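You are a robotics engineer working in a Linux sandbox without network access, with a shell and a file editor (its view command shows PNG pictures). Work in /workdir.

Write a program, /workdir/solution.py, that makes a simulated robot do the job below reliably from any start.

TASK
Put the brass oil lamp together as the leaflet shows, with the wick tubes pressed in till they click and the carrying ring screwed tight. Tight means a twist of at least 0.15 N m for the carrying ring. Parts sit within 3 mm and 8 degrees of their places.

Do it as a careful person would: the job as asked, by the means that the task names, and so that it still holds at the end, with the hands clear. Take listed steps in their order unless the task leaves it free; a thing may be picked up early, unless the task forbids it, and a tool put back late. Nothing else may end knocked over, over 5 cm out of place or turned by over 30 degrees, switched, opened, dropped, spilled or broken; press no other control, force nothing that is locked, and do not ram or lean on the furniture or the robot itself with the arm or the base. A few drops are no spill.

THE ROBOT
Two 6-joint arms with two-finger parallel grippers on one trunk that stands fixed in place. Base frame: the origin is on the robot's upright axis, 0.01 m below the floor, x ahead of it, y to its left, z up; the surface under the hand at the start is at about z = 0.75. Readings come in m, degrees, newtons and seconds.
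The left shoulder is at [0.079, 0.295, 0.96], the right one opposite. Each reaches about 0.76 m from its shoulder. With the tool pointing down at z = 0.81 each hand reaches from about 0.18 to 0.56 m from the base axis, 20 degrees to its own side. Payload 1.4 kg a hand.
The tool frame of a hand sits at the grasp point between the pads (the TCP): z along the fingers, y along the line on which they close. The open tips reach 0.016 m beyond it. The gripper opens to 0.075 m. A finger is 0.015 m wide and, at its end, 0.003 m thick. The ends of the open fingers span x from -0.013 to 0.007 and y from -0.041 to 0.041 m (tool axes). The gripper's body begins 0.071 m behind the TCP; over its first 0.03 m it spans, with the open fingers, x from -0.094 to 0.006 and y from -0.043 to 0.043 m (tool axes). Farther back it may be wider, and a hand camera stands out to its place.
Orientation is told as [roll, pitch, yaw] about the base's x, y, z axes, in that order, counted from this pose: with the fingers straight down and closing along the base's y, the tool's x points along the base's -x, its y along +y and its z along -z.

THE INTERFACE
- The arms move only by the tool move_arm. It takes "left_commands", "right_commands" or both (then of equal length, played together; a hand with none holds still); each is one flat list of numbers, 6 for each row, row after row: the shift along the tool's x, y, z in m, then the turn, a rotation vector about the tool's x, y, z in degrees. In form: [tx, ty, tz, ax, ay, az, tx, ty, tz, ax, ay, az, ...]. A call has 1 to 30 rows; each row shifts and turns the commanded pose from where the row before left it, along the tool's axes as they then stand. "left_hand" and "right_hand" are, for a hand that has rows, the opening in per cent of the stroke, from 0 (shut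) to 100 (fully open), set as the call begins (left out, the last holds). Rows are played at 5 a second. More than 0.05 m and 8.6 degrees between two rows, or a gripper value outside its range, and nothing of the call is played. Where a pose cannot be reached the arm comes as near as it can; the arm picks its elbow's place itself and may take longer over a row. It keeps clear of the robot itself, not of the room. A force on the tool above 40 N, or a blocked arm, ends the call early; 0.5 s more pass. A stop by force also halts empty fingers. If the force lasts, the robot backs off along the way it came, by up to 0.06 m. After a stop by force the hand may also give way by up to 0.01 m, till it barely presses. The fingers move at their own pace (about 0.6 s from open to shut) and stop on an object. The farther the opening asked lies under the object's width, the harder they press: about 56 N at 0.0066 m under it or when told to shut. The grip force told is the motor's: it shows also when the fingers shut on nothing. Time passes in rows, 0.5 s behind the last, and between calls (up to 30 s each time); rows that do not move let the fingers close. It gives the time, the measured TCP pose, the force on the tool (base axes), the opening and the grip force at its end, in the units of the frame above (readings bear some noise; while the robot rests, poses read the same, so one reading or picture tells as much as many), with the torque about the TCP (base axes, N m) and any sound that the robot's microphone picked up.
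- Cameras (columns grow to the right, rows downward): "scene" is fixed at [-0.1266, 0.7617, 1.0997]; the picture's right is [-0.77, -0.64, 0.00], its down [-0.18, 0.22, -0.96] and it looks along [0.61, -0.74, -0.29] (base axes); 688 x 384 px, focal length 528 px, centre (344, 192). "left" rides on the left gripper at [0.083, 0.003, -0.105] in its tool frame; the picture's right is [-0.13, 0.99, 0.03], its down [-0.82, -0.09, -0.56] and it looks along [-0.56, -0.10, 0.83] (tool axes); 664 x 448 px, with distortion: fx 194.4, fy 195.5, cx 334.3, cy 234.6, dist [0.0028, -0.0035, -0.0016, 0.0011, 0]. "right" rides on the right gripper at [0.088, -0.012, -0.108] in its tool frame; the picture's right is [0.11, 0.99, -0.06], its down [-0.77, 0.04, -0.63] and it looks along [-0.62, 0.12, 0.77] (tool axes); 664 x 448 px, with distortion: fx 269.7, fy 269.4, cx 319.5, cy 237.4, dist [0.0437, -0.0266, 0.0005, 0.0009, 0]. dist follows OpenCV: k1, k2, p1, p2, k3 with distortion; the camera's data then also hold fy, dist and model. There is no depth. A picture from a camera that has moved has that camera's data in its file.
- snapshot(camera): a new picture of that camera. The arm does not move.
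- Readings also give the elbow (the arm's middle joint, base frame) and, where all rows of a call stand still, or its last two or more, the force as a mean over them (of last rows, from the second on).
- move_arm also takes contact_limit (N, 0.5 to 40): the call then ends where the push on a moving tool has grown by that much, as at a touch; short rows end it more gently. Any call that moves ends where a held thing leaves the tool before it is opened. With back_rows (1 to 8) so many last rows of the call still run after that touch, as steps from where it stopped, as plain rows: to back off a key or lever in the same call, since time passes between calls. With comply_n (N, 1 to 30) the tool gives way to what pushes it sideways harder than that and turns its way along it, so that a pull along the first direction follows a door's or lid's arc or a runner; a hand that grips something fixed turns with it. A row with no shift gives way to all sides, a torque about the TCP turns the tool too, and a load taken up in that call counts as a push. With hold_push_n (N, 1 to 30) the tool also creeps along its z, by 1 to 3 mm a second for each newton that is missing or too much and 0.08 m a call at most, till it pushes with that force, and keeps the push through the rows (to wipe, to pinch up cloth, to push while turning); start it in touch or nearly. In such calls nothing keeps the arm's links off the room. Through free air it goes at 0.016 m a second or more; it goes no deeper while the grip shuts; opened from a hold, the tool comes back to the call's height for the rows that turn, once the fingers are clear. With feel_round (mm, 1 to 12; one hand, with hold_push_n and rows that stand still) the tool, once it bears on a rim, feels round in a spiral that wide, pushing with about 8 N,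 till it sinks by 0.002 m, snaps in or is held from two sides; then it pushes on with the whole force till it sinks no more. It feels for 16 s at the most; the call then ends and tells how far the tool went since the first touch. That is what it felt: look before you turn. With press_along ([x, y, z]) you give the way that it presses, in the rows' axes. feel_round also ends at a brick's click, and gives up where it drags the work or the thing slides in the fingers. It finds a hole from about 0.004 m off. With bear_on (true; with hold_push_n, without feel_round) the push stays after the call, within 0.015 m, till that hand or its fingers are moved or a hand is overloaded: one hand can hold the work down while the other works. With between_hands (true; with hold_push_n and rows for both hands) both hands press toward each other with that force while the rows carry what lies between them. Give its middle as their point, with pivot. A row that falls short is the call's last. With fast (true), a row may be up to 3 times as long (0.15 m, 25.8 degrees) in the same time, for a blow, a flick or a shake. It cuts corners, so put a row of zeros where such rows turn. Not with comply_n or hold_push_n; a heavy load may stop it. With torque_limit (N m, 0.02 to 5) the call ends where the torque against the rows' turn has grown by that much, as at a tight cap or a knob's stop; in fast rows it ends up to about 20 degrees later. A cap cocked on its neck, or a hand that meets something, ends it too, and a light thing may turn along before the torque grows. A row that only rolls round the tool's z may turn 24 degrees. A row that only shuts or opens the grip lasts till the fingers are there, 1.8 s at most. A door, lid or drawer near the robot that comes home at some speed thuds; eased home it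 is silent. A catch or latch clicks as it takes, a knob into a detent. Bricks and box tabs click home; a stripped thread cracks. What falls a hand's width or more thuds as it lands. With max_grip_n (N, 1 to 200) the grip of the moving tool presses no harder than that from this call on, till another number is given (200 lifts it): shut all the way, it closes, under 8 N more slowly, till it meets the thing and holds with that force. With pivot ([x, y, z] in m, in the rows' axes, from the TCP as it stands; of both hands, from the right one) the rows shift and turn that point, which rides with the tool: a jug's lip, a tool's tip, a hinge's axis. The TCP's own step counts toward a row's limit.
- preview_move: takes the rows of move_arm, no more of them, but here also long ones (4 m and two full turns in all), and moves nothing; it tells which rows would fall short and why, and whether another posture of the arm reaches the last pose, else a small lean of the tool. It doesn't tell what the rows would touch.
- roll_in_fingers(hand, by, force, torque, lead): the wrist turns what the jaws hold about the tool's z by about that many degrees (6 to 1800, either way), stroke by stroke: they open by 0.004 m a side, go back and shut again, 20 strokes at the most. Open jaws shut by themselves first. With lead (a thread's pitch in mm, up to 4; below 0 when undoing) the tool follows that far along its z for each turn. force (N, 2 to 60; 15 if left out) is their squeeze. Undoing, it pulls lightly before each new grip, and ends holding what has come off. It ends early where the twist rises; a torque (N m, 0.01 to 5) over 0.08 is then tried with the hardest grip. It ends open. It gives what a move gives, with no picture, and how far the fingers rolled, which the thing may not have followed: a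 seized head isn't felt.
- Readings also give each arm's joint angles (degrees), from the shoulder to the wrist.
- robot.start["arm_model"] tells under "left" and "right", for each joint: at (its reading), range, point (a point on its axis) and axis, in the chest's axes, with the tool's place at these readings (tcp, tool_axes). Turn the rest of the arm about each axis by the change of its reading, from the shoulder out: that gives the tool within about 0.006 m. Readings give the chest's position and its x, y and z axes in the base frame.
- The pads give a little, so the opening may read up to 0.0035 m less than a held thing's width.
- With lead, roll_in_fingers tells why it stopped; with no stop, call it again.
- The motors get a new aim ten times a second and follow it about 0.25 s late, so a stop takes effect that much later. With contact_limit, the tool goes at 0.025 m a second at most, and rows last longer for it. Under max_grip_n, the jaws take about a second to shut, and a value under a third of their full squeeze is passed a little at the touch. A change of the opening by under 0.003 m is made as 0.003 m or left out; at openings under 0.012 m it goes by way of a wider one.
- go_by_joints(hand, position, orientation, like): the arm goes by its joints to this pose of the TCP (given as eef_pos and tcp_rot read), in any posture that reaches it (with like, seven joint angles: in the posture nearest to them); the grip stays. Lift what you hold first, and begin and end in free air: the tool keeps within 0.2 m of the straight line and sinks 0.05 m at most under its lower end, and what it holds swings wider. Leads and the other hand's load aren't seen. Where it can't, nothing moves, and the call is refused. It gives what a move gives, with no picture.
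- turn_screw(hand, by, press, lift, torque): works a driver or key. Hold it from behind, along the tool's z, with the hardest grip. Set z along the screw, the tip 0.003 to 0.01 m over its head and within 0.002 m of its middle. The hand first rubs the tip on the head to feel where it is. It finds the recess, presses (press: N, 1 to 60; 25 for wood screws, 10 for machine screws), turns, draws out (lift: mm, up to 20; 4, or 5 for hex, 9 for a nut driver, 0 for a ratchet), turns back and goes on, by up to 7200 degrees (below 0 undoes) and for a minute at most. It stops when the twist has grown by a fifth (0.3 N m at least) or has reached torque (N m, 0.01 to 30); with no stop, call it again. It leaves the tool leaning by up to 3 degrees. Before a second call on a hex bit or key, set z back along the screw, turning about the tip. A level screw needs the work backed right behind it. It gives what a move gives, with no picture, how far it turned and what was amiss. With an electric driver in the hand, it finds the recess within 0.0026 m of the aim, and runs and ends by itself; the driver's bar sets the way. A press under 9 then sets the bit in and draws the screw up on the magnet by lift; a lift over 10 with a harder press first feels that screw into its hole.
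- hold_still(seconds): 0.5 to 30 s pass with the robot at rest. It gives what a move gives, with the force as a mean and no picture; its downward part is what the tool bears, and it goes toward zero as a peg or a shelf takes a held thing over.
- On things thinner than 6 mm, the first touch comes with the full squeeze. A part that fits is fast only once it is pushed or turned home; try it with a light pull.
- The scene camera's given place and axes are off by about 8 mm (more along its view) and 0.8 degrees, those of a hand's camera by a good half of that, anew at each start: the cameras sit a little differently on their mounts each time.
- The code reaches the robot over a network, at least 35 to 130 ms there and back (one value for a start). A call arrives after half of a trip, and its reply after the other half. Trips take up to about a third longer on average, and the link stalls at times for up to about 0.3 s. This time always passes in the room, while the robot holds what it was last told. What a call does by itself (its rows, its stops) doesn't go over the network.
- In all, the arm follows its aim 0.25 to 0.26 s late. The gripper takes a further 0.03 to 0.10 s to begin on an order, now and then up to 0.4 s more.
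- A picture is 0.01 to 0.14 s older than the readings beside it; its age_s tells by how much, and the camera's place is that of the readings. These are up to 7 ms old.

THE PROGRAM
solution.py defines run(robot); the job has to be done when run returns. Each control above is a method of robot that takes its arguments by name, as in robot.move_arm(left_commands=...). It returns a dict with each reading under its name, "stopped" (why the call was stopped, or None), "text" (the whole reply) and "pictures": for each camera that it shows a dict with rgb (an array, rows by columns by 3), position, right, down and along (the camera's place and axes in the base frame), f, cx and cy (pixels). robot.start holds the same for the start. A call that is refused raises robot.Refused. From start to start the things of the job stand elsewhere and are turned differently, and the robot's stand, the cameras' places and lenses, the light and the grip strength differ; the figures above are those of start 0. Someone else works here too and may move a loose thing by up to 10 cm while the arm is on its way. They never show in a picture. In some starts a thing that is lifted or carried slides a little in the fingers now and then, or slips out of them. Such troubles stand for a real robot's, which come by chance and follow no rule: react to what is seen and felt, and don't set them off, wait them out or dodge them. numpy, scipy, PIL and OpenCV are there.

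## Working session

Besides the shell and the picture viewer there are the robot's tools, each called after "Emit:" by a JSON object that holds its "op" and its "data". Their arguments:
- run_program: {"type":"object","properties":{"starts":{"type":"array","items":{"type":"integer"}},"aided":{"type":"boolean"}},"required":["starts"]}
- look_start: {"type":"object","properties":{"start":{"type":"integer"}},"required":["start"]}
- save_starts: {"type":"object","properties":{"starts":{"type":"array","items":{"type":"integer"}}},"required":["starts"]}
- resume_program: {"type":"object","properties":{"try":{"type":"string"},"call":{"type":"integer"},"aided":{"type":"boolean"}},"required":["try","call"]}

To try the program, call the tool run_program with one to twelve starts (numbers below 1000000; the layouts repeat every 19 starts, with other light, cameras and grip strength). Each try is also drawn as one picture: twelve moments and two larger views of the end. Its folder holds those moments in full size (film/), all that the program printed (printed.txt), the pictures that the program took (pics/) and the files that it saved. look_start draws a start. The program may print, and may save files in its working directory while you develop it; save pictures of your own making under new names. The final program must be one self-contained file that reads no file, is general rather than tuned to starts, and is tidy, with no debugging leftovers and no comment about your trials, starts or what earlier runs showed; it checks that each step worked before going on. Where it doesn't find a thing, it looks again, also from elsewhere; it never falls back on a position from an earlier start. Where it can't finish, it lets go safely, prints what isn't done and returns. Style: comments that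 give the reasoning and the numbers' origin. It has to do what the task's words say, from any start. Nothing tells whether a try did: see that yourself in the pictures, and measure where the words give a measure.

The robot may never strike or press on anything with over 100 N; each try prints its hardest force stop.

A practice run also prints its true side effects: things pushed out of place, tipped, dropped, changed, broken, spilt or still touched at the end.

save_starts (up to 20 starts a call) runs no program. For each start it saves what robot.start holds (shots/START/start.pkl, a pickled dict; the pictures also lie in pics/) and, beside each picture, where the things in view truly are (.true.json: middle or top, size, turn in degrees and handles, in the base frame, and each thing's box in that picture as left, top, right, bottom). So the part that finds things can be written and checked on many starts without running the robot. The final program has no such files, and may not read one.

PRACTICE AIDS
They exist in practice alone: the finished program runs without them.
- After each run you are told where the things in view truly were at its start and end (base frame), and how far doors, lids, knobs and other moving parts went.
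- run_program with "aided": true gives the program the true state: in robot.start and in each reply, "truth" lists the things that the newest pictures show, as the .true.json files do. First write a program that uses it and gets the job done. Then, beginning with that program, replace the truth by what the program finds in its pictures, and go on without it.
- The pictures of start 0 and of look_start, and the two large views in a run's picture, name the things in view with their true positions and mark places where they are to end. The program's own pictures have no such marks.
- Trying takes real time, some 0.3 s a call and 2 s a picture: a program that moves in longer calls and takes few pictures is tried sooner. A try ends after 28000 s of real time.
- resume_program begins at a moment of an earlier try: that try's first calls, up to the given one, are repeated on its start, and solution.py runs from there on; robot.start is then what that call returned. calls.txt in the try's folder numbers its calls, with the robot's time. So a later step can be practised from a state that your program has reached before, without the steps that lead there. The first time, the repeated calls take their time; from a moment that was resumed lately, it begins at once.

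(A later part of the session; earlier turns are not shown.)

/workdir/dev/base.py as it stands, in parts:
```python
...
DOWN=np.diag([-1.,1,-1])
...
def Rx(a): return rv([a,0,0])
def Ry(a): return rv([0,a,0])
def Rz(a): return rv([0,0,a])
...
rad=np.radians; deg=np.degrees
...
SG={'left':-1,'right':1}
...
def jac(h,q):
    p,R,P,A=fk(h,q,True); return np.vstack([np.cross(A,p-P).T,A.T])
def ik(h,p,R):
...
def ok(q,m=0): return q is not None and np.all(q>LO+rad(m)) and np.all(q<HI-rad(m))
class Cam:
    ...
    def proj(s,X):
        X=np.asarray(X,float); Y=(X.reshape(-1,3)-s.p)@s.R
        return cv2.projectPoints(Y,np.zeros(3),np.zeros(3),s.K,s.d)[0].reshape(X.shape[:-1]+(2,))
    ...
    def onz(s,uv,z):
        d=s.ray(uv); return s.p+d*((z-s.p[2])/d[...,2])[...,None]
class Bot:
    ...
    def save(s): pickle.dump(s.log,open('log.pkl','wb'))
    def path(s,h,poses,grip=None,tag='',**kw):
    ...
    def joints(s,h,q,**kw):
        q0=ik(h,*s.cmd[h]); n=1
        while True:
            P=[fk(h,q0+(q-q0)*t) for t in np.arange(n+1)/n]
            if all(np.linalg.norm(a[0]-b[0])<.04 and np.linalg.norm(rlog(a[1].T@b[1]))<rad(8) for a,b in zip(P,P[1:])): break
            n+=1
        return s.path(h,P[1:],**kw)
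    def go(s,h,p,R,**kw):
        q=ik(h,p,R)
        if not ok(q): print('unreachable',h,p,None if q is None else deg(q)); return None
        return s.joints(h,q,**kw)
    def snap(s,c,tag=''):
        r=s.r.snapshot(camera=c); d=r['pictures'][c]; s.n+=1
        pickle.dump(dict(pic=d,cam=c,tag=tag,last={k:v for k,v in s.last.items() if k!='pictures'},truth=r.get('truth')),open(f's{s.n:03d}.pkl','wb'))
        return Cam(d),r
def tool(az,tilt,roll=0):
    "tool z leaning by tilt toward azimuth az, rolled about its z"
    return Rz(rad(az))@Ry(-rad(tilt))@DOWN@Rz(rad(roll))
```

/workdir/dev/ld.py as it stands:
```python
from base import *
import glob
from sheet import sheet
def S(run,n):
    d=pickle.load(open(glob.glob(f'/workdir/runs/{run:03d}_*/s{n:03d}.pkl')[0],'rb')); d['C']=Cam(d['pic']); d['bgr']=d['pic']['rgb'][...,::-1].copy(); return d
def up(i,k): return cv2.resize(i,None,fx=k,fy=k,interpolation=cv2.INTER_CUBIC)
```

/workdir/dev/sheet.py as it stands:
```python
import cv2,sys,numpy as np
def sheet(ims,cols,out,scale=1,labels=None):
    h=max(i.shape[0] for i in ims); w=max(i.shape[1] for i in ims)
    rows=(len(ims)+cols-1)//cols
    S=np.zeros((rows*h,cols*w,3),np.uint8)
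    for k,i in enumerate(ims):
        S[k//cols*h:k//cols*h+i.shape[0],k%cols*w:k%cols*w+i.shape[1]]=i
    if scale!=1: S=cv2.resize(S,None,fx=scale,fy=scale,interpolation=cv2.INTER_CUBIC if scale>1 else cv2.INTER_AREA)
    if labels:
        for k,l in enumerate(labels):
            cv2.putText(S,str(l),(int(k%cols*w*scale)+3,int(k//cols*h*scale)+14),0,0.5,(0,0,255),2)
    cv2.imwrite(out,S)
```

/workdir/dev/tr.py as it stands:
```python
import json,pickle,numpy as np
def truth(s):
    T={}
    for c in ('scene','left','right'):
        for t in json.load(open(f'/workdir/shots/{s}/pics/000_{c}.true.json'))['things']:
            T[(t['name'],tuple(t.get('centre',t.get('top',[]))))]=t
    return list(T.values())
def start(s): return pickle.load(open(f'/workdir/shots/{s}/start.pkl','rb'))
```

View /workdir/tmp/a.png

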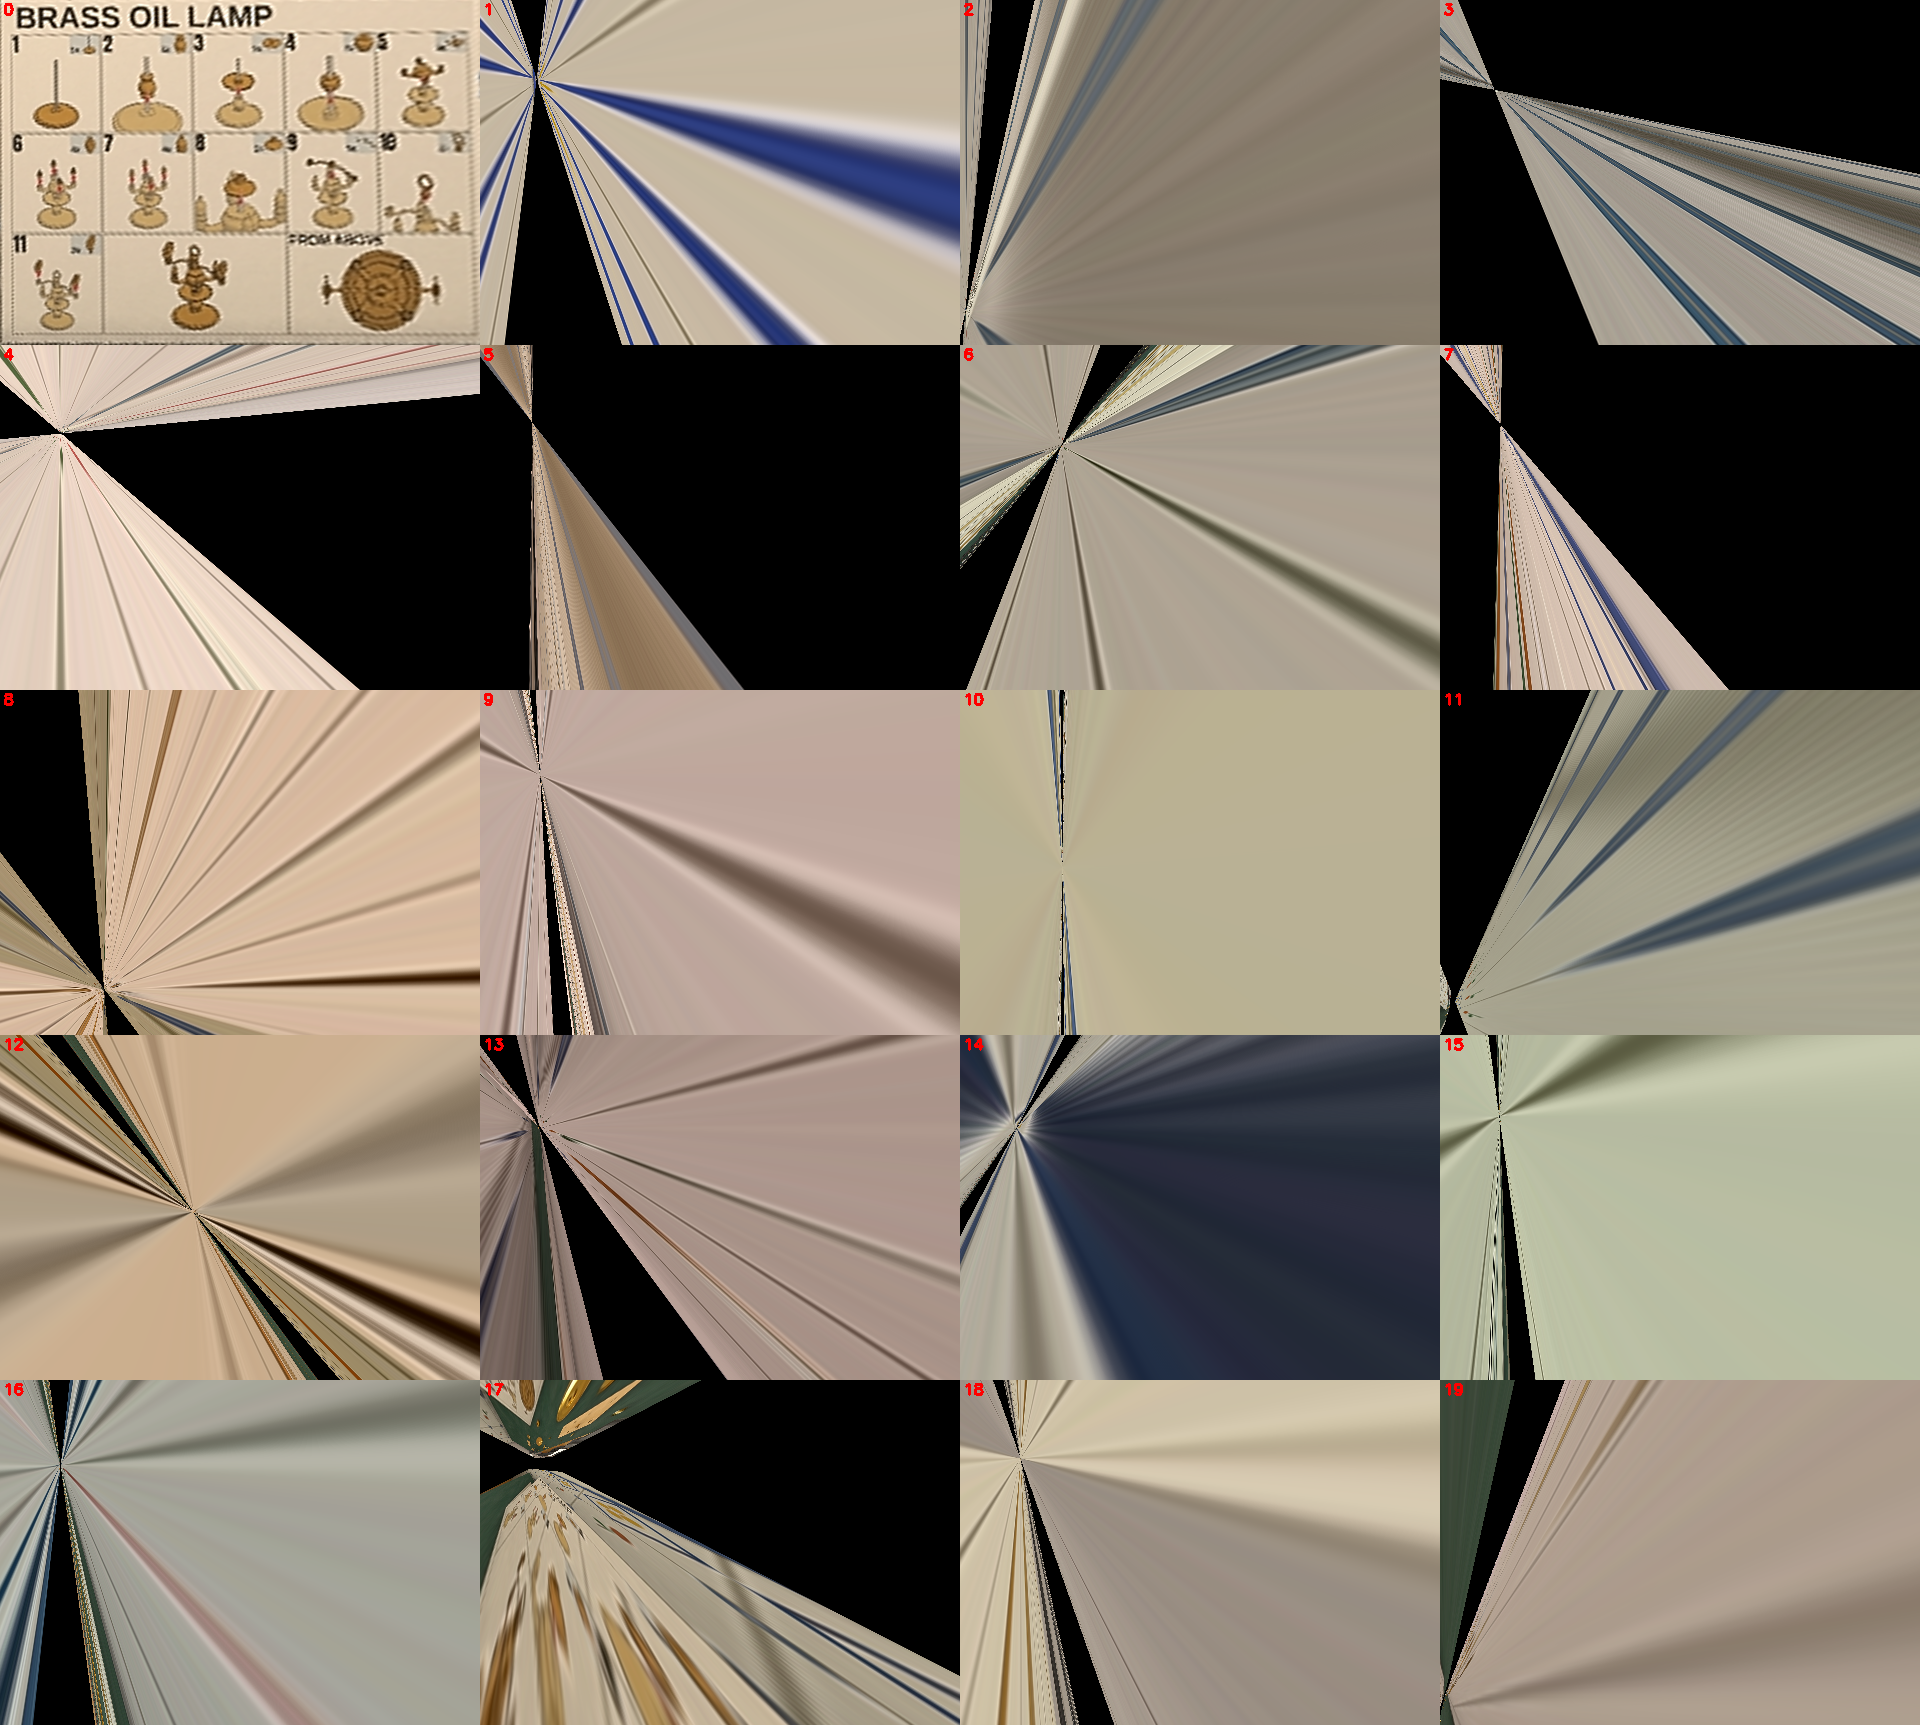

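View /workdir/tmp/b.png

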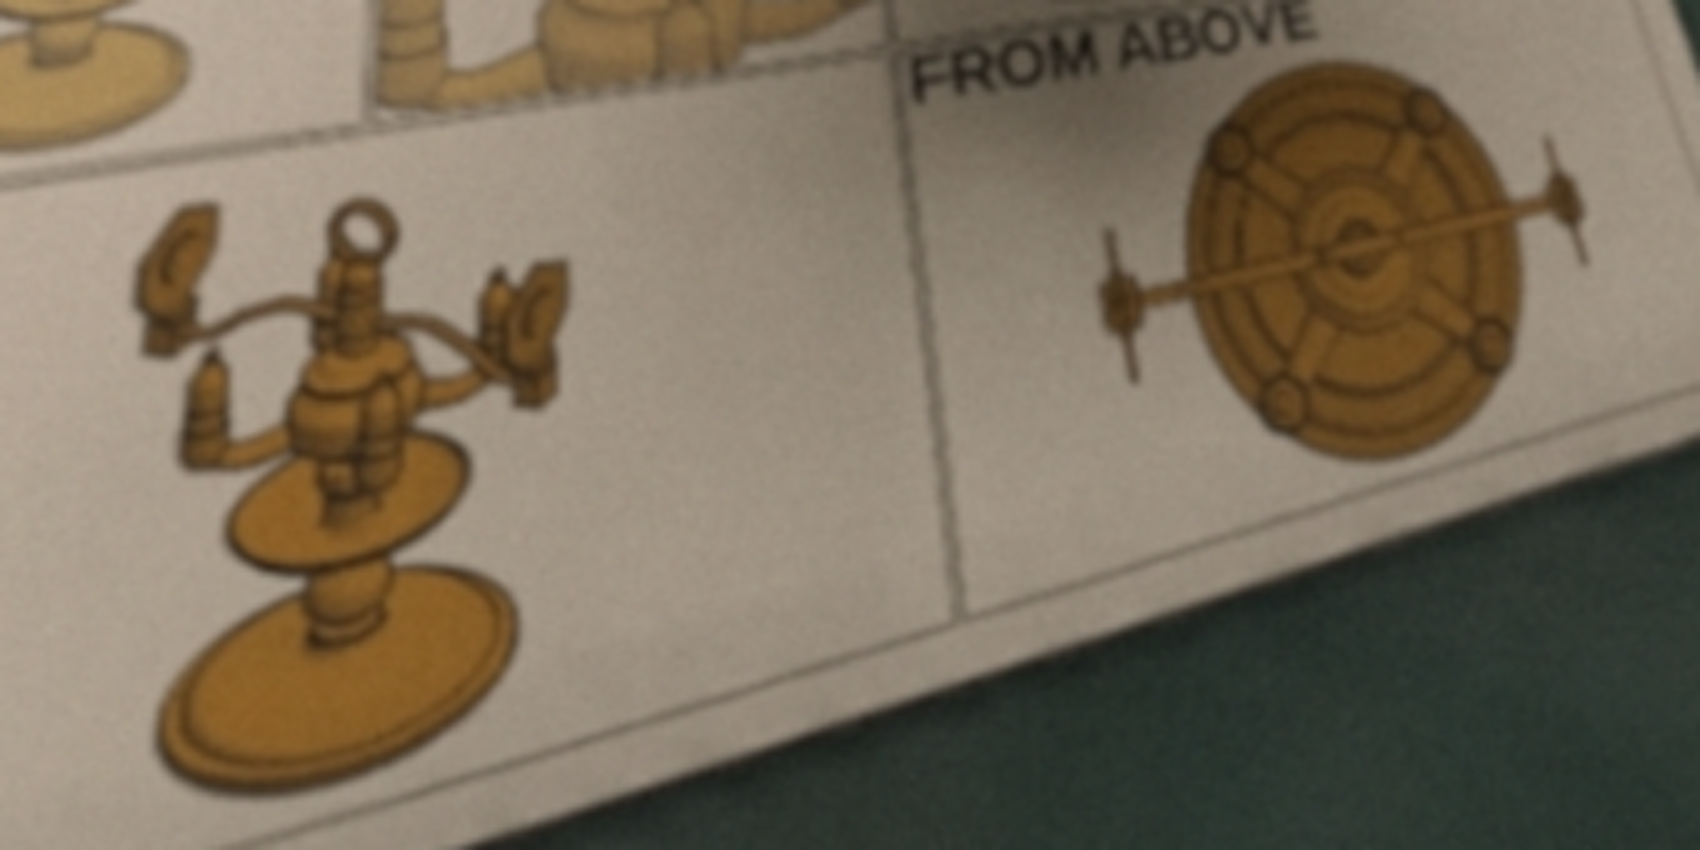

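```bash
cd /workdir/dev; cat > leaf.py <<'E'
from ld import *; from tr import *
C={0:[22,105,206,85,264,204,110,276],1:[77,229,205,97,273,181,203,318],2:[97,243,211,109,273,181,205,318],3:[52,244,200,86,274,183,182,346],4:[115,167,243,73,281,168,198,271],5:[151,143,245,103,296,186,222,260],6:[148,114,266,45,313,139,212,219],7:[104,196,235,102,290,191,197,312],8:[46,144,218,44,291,160,162,292],9:[227,-12,398,3,386,111,233,95],10:[4,201,195,43,277,163,137,323],11:[262,-8,404,25,380,122,261,79],12:[51,222,177,131,242,226,158,352],13:[229,-10,393,14,382,125,226,96],14:[102,193,204,102,267,190,190,308],15:[43,165,240,47,299,160,146,278],16:[282,25,421,69,402,158,272,113],17:[122,205,221,81,281,148,222,265],18:[97,147,207,132,247,244,158,280],19:[3,91,200,58,265,185,110,265]}
W,H=480,345; out=[]
for s,c in C.items():
    c=np.float32(c).reshape(4,2)
    Hm=cv2.getPerspectiveTransform(c,np.float32([[0,0],[W,0],[W,H],[0,H]]))
    out.append(cv2.warpPerspective(cv2.imread(f'../shots/{s}/pics/000_scene.png'),Hm,(W,H),flags=cv2.INTER_CUBIC)[25:])
    z=[t for t in truth(s) if t['name']=='lamp foot'][0]['foot_top_z'][0]
    print(s,Cam(start(s)['pictures']['scene']).onz(c[2:],z)[:,:2].ravel().round(2))
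sheet(out,4,'../tmp/a.png',1,list(C))
E
python3 leaf.py
```

```text
0 [0.69 0.04 0.61 0.43]
1 [ 0.68 -0.05  0.78  0.37]
2 [ 0.83 -0.03  0.84  0.41]
3 [ 0.7  -0.16  0.73  0.3 ]
4 [ 0.67 -0.21  0.74  0.21]
5 [ 0.76 -0.12  0.7   0.33]
6 [ 0.74 -0.    0.74  0.4 ]
7 [ 0.67 -0.06  0.75  0.38]
8 [0.75 0.13 0.66 0.57]
9 [ 0.7  -0.11  0.73  0.33]
10 [ 0.65 -0.2   0.79  0.22]
11 [0.71 0.11 0.59 0.52]
12 [0.72 0.13 0.73 0.58]
13 [ 0.72 -0.1   0.71  0.38]
14 [0.67 0.1  0.53 0.5 ]
15 [ 0.64 -0.04  0.8   0.36]
16 [ 0.67 -0.1   0.68  0.31]
17 [ 0.77 -0.22  0.82  0.22]
18 [0.64 0.18 0.65 0.44]
19 [0.69 0.02 0.67 0.41]
```

View /workdir/tmp/a.png

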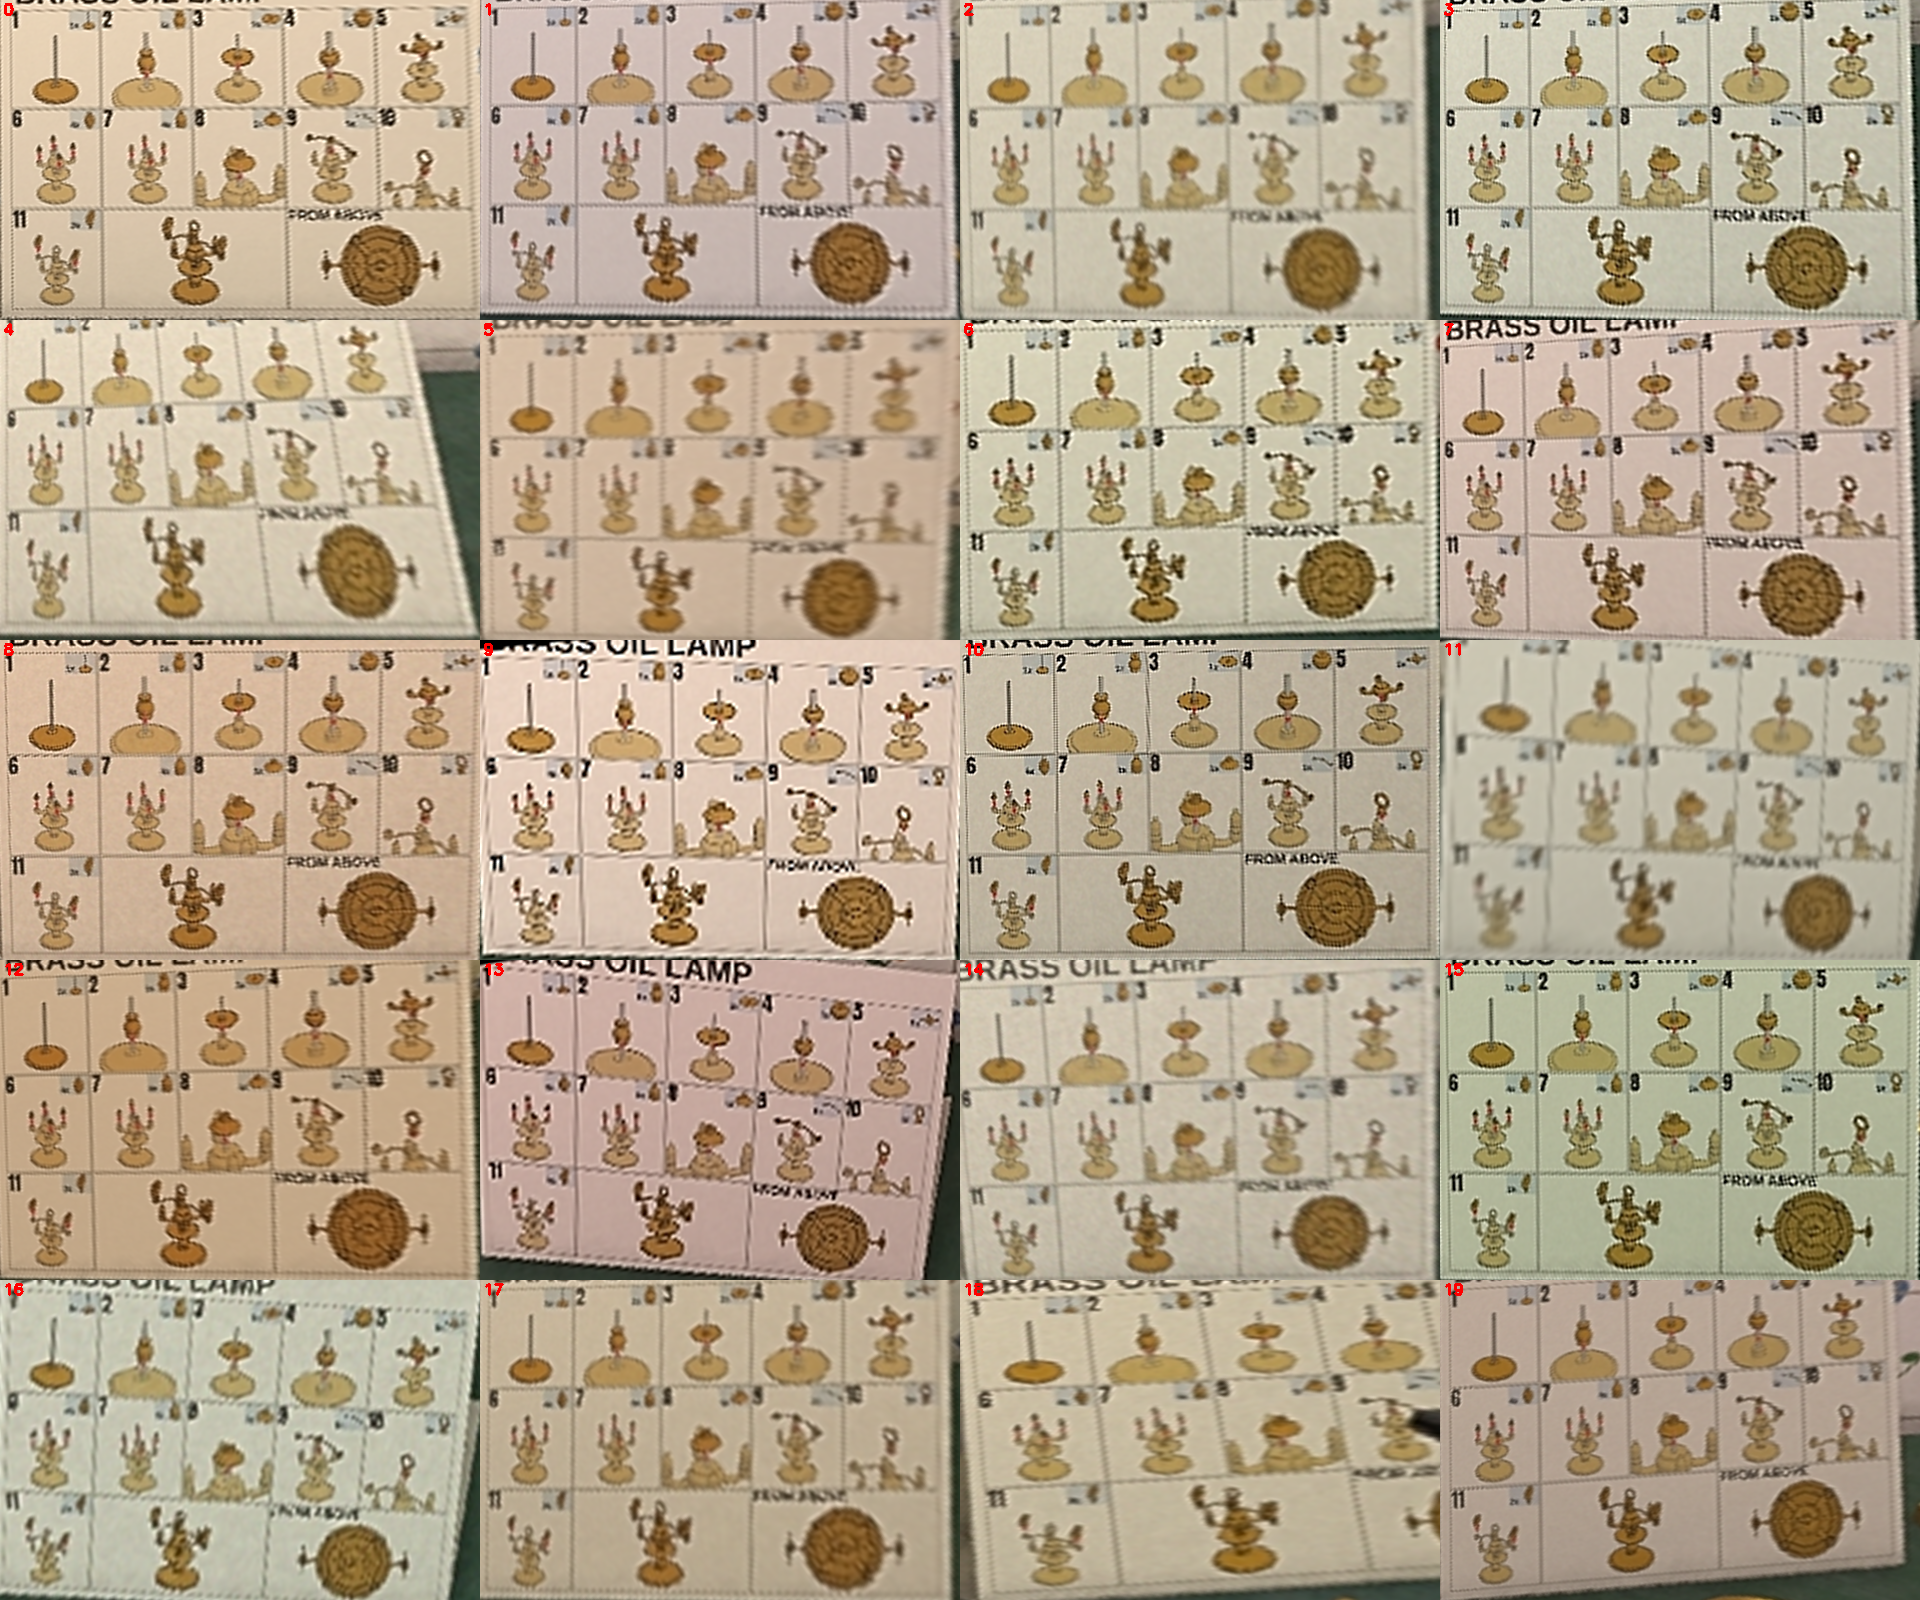

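```bash
cd /workdir/dev
python3 -c "
from ld import *
L=pickle.load(open('../runs/004_start0/log.pkl','rb'))
for h in SG:
  X=[];T=[];prev=None
  for e in L:
    r=e['r']; qc=ik(h,*e['cmd'][h]); q=rad(np.delete(r[h+'_joint angles'],2))
    if prev is not None and np.allclose(prev,qc): continue
    prev=qc
    tau=-jac(h,q).T@np.r_[r[h+'_ft_force'],r[h+'_torque']]
    X.append(qc-q);T.append(tau)
    if len(X)<9: print(h,deg(qc-q).round(2),tau.round(2),((e['cmd'][h][0]-r[h+'_eef_pos'])*1e3).round(1))
  X=np.array(X);T=np.array(T)
  for j in range(6): print(j,np.polyfit(X[:,j],T[:,j],1),np.corrcoef(X[:,j],T[:,j])[0,1].round(2),deg(X[:,j].min()).round(2),deg(X[:,j].max()).round(2))
import json
for n in (8,9):
  d=S(4,n)
  for t in d['truth']: print(t['name'],t.get('box'),d['C'].proj(t['centre']).round(),end='; ')
"; ls ../runs/004_start0/pics | tail -4
```

```text
left [-0.22  1.65 -2.07 -1.67  1.34 -0.61] [ 0.01 -1.32 -1.73 -1.37  0.01  0.04] [11.1  4.6  0.7]
left [ 0.05 -2.44  1.38 -1.96 -1.58 -1.03] [ 0.18  0.33  1.42  1.09 -0.08  0.02] [ 4.1 -4.  20.2]
left [-0.87 -1.3   1.26 -1.28 -1.72 -1.26] [ 0.47  0.34  0.77  0.42 -0.23  0.  ] [-2.1  1.2  3.9]
left [-0.31  1.19 -1.49 -1.2   1.15  0.75] [-0.32  0.07 -0.63 -0.41  0.14 -0.01] [7.7 8.9 3.8]
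left [-0.21  1.14  0.53 -2.07  0.75  0.55] [-0.18  0.77  0.94  0.45  0.08  0.04] [-1.4  3.4 -6.2]
left [-0.31 -1.41 -1.39  2.4   0.65  0.45] [-0.02 -0.88 -0.81 -0.36 -0.01  0.04] [ 0.3  4.3 14. ]
left [ 0.25 -1.23  0.56  1.27  0.18 -0.13] [-0.47 -0.14  0.78  0.53  0.08 -0.04] [-6.  -1.2  2.4]
left [ 0.05  0.98  0.53 -2.11  0.18 -0.13] [ 0.2   0.34  0.48  0.22 -0.06  0.02] [ 1.2 -0.2 -4.2]
0 [-18.5171  -0.0207] -0.31 -0.87 0.25
1 [ 4.4302 -0.0875] 0.19 -2.44 1.65
2 [36.8602  0.2054] 0.92 -2.07 1.38
3 [-3.0432 -0.0139] -0.19 -2.28 2.78
4 [ 4.465  -0.0102] 0.61 -1.72 1.34
5 [0.5958 0.0028] 0.15 -1.26 0.75
right [-0.02 -0.03  0.08 -0.01 -0.04 -0.02] [ 0.06  0.22  0.08 -0.11 -0.01  0.02] [ 0.  -0.2  0. ]
right [ 0.55 -0.71  1.22 -3.34  1.17 -1.7 ] [ 0.13  0.29  0.76  0.43 -0.03 -0.06] [7.9 2.5 0.9]
right [ 0.48  0.63 -1.22 -2.14  1.2  -0.91] [ 0.11 -0.18 -0.88 -0.61 -0.06  0.02] [9.9 8.2 9.6]
right [ 0.28  1.09  0.46 -2.28  0.8  -0.81] [ 0.26  0.6   0.5   0.22 -0.09 -0.  ] [ 2.1  1.6 -5. ]
right [ 0.48 -1.37 -0.92  2.16  0.8  -0.71] [ 0.37 -0.5  -0.38 -0.11 -0.07 -0.02] [-2.4 -0.6 11.7]
right [-0.13  0.96 -1.24 -2.32 -1.72 -1.4 ] [ 0.4  -0.44 -1.22 -0.7  -0.12  0.  ] [10.1  6.6  7.4]
right [-0.03  0.9   0.77 -2.36 -0.82 -0.6 ] [-0.43  1.19  0.74  0.38  0.1  -0.07] [-1.1  1.  -5.9]
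right [-0.03 -1.34 -1.24  2.18 -0.82 -0.6 ] [-0.01 -0.56 -0.36 -0.15 -0.01 -0.05] [ 0.9  2.  14.5]
0 [25.3709  0.0507] 0.55 -0.59 0.55
1 [12.7429  0.0163] 0.41 -1.37 1.12
2 [37.4321  0.1114] 0.87 -1.44 1.22
3 [-4.6951 -0.1419] -0.42 -3.34 2.9
4 [ 2.5165 -0.051 ] 0.54 -1.93 1.95
5 [1.7599 0.0132] 0.74 -1.77 1.71
lamp foot None [375. 276.]; brass baluster None [206. 256.]; drip dish None [561. 155.]; ribbed ball None [220. 208.]; four-spout oil font None [117. 202.]; font lid None [341. 108.]; snuffer cap None [  1. 284.]; snuffer cap None [ 978134. -262702.]; snuffer cap None [498. 128.]; snuffer cap None [269. 265.]; shade arm None [284. 213.]; brass shield None [129. 242.]; brass shield None [173. 238.]; wick tube None [ 8420. -1886.]; wick tube None [-66981.  16466.]; wick tube None [-89. 311.]; lamp foot None [311. 251.]; brass baluster None [646. 188.]; drip dish None [396. 183.]; ribbed ball None [45. 62.]; four-spout oil font None [290. -16.]; font lid None [488. 116.]; snuffer cap None [657. 180.]; snuffer cap None [544. 174.]; snuffer cap None [453. 154.]; shade arm None [113. 146.]; brass shield None [-6625612. -1368556.]; brass shield None [377586.  72149.]; wick tube None [559. 175.]; wick tube None [494. 188.]; wick tube None [617. 189.]; wick tube None [570. 186.]; 057_right.json
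057_right.png
058_scene.json
058_scene.png
```

```bash
cd /workdir; cat > solution.py <<'E'
import sys; sys.path.insert(0,'/workdir/dev')
from base import *
def run(robot):
    b=Bot(robot); rng=np.random.default_rng(1)
    try:
        for h in SG: b.go(h,[.25,-SG[h]*.45,1.0],tool(-SG[h]*35,10))
        b.snap('scene')
        for h in SG:
            Q=[]
            while len(Q)<45:
                az=rng.uniform(-15,50)*SG[h]; r=rng.uniform(.2,.55); z=rng.uniform(.87,1.03)
                p=np.array([.06+r*np.cos(rad(az)),-SG[h]*.3+r*np.sin(rad(az)),z])
                if abs(p[1])<.25 and p[0]>.33 and z<1.0: continue
                R=Rz(rad(az))@Ry(-rad(rng.uniform(-20,30)))@Rx(rad(rng.uniform(-30,30)))@DOWN@Rz(rad(rng.uniform(-110,110)))
                q=ik(h,p,R)
                if ok(q,4): Q.append(q)
            q=b.q(h)
            while Q:
                q=Q.pop(int(np.argmin([np.linalg.norm((q-x)*[3,3,3,1,1,.5]) for x in Q])))
                b.joints(h,q); b.path(h,[b.cmd[h]]); b.snap(h)
            b.go(h,[.25,-SG[h]*.45,1.0],tool(-SG[h]*35,10))
    finally: b.save()
E
```

```text
(no output)
```

Emit:
{"op": "run_program", "data": {"starts": [0,2,13]}}

```text
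start 0: the program ran to its end; ended at 276 s after 275 calls; force stops 0; side effects: none; picture: runs/005_start0/film.png
truly, at the start (base frame, m): lamp foot middle [0.554, 0.048, 0.853], turned -158.0 degrees; brass baluster middle [0.279, 0.345, 0.772], turned 50.0 degrees; drip dish middle [0.586, 0.191, 0.76], turned -63.0 degrees; ribbed ball middle [0.494, -0.131, 0.761], turned 19.0 degrees; four-spout oil font middle [0.391, -0.046, 0.768], turned 2.0 degrees; font lid middle [0.416, 0.102, 0.761], turned 131.0 degrees; snuffer cap middle [0.382, 0.313, 0.779], turned 157.0 degrees; snuffer cap middle [0.458, 0.282, 0.763], turned 122.0 degrees; snuffer cap middle [0.468, 0.142, 0.763], turned -43.0 degrees; snuffer cap middle [0.264, 0.268, 0.763], turned -4.0 degrees; shade arm middle [0.587, -0.116, 0.771], turned -131.0 degrees; brass shield middle [0.442, -0.346, 0.793], turned -165.0 degrees; brass shield middle [0.5, -0.336, 0.793], turned -171.0 degrees; wick tube middle [0.459, 0.32, 0.758], turned 0.0 degrees; wick tube middle [0.537, 0.332, 0.758], turned 144.0 degrees; wick tube middle [0.446, 0.465, 0.758], turned 26.0 degrees
truly, at the end (base frame, m): lamp foot middle [0.554, 0.048, 0.853], turned -158.0 degrees; brass baluster middle [0.279, 0.345, 0.772], turned 50.0 degrees; drip dish middle [0.586, 0.191, 0.76], turned -63.0 degrees; ribbed ball middle [0.494, -0.131, 0.761], turned 19.0 degrees; four-spout oil font middle [0.391, -0.046, 0.768], turned 2.0 degrees; font lid middle [0.416, 0.102, 0.761], turned 131.0 degrees; snuffer cap middle [0.382, 0.313, 0.779], turned 157.0 degrees; snuffer cap middle [0.458, 0.282, 0.763], turned 122.0 degrees; snuffer cap middle [0.468, 0.142, 0.763], turned -43.0 degrees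; snuffer cap middle [0.264, 0.268, 0.763], turned -4.0 degrees; shade arm middle [0.587, -0.116, 0.771], turned -131.0 degrees; brass shield middle [0.442, -0.346, 0.793], turned -165.0 degrees; brass shield middle [0.5, -0.336, 0.793], turned -171.0 degrees; wick tube middle [0.459, 0.32, 0.758], turned 0.0 degrees; wick tube middle [0.537, 0.332, 0.758], turned 144.0 degrees; wick tube middle [0.446, 0.465, 0.758], turned 26.0 degrees

start 2: the program ran to its end; ended at 294 s after 275 calls; force stops 0; side effects: none; picture: runs/005_start2/film.png
truly, at the start (base frame, m): lamp foot middle [0.612, 0.007, 0.829], turned -92.0 degrees; brass baluster middle [0.664, 0.429, 0.753], turned -7.0 degrees; drip dish middle [0.698, 0.244, 0.74], turned -26.0 degrees; ribbed ball middle [0.394, 0.339, 0.741], turned 165.0 degrees; four-spout oil font middle [0.483, -0.184, 0.749], turned 36.0 degrees; font lid middle [0.553, 0.103, 0.741], turned 72.0 degrees; snuffer cap middle [0.473, 0.085, 0.744], turned -15.0 degrees; snuffer cap middle [0.488, 0.043, 0.744], turned -164.0 degrees; snuffer cap middle [0.544, 0.194, 0.744], turned 123.0 degrees; snuffer cap middle [0.65, 0.346, 0.744], turned -86.0 degrees; shade arm middle [0.713, 0.031, 0.751], turned -84.0 degrees; brass shield middle [0.559, -0.351, 0.772], turned 175.0 degrees; brass shield middle [0.616, -0.356, 0.772], turned -100.0 degrees; wick tube middle [0.594, 0.216, 0.739], turned -99.0 degrees; wick tube middle [0.586, 0.272, 0.739], turned 179.0 degrees; wick tube middle [0.478, 0.16, 0.739], turned -99.0 degrees
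truly, at the end (base frame, m): lamp foot middle [0.612, 0.007, 0.829], turned -92.0 degrees; brass baluster middle [0.664, 0.429, 0.753], turned -7.0 degrees; drip dish middle [0.698, 0.244, 0.74], turned -26.0 degrees; ribbed ball middle [0.394, 0.339, 0.741], turned 165.0 degrees; four-spout oil font middle [0.483, -0.184, 0.749], turned 36.0 degrees; font lid middle [0.553, 0.103, 0.741], turned 72.0 degrees; snuffer cap middle [0.473, 0.085, 0.744], turned -15.0 degrees; snuffer cap middle [0.488, 0.043, 0.744], turned -164.0 degrees; snuffer cap middle [0.544, 0.194, 0.744], turned 123.0 degrees; snuffer cap middle [0.65, 0.346, 0.744], turned -86.0 degrees; shade arm middle [0.713, 0.031, 0.751], turned -84.0 degrees; brass shield middle [0.559, -0.351, 0.772], turned 175.0 degrees; brass shield middle [0.616, -0.356, 0.772], turned -100.0 degrees; wick tube middle [0.594, 0.216, 0.739], turned -99.0 degrees; wick tube middle [0.586, 0.272, 0.739], turned 179.0 degrees; wick tube middle [0.478, 0.16, 0.739], turned -99.0 degrees

start 13: the program ran to its end; ended at 274 s after 275 calls; force stops 0; side effects: none; picture: runs/005_start13/film.png
truly, at the start (base frame, m): lamp foot middle [0.534, -0.019, 0.835], turned -121.0 degrees; brass baluster middle [0.651, -0.224, 0.755], turned 70.0 degrees; drip dish middle [0.62, 0.136, 0.742], turned 109.0 degrees; ribbed ball middle [0.436, -0.452, 0.743], turned -96.0 degrees; four-spout oil font middle [0.349, -0.062, 0.751], turned -99.0 degrees; font lid middle [0.415, 0.031, 0.743], turned 152.0 degrees; snuffer cap middle [0.42, 0.272, 0.746], turned 66.0 degrees; snuffer cap middle [0.363, 0.06, 0.746], turned -84.0 degrees; snuffer cap middle [0.345, 0.208, 0.746], turned -173.0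 degrees; snuffer cap middle [0.636, -0.085, 0.746], turned -46.0 degrees; shade arm middle [0.431, -0.209, 0.754], turned 5.0 degrees; brass shield middle [0.417, -0.333, 0.775], turned 180.0 degrees; brass shield middle [0.477, -0.333, 0.775], turned 7.0 degrees; wick tube middle [0.47, 0.095, 0.741], turned -19.0 degrees; wick tube middle [0.332, 0.138, 0.741], turned -43.0 degrees; wick tube middle [0.589, 0.276, 0.741], turned 50.0 degrees
truly, at the end (base frame, m): lamp foot middle [0.534, -0.019, 0.835], turned -121.0 degrees; brass baluster middle [0.651, -0.224, 0.755], turned 70.0 degrees; drip dish middle [0.62, 0.136, 0.742], turned 109.0 degrees; ribbed ball middle [0.436, -0.452, 0.743], turned -96.0 degrees; four-spout oil font middle [0.349, -0.062, 0.751], turned -99.0 degrees; font lid middle [0.415, 0.031, 0.743], turned 152.0 degrees; snuffer cap middle [0.42, 0.272, 0.746], turned 66.0 degrees; snuffer cap middle [0.363, 0.06, 0.746], turned -84.0 degrees; snuffer cap middle [0.345, 0.208, 0.746], turned -173.0 degrees; snuffer cap middle [0.636, -0.085, 0.746], turned -46.0 degrees; shade arm middle [0.431, -0.209, 0.754], turned 5.0 degrees; brass shield middle [0.417, -0.333, 0.775], turned 180.0 degrees; brass shield middle [0.477, -0.333, 0.775], turned 7.0 degrees; wick tube middle [0.47, 0.095, 0.741], turned -19.0 degrees; wick tube middle [0.332, 0.138, 0.741], turned -43.0 degrees; wick tube middle [0.589, 0.276, 0.741], turned 50.0 degrees
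```

```bash
cd /workdir/dev; ls ../runs; python3 -c "
from ld import *
o=[]
for r,n in((5,10),(5,60),(6,20),(6,70),(7,30),(7,80)):
    i=S(r,n)['bgr']; g=np.log(i.astype(np.float32).sum(2)+10); f=cv2.GaussianBlur(g,(0,0),1.5)-cv2.GaussianBlur(g,(0,0),10)
    o+=[i,cv2.cvtColor(np.clip(128+f*2000,0,255).astype(np.uint8),cv2.COLOR_GRAY2BGR)]
sheet(o,4,'../tmp/a.png',.75)"
```

```text
002_start1
003_start0
004_start0
005_start0
005_start13
005_start2Traceback (most recent call last):
  File "<string>", line 5, in <module>
    i=S(r,n)['bgr']; g=np.log(i.astype(np.float32).sum(2)+10); f=cv2.GaussianBlur(g,(0,0),1.5)-cv2.GaussianBlur(g,(0,0),10)
      ~^^^^^
  File "/workdir/dev/ld.py", line 5, in S
    d=pickle.load(open(glob.glob(f'/workdir/runs/{run:03d}_*/s{n:03d}.pkl')[0],'rb')); d['C']=Cam(d['pic']); d['bgr']=d['pic']['rgb'][...,::-1].copy(); return d
                       ~~~~~~~~~~~~~~~~~~~~~~~~~~~~~~~~~~~~~~~~~~~~~~~~~~~~^^^
IndexError: list index out of range
```

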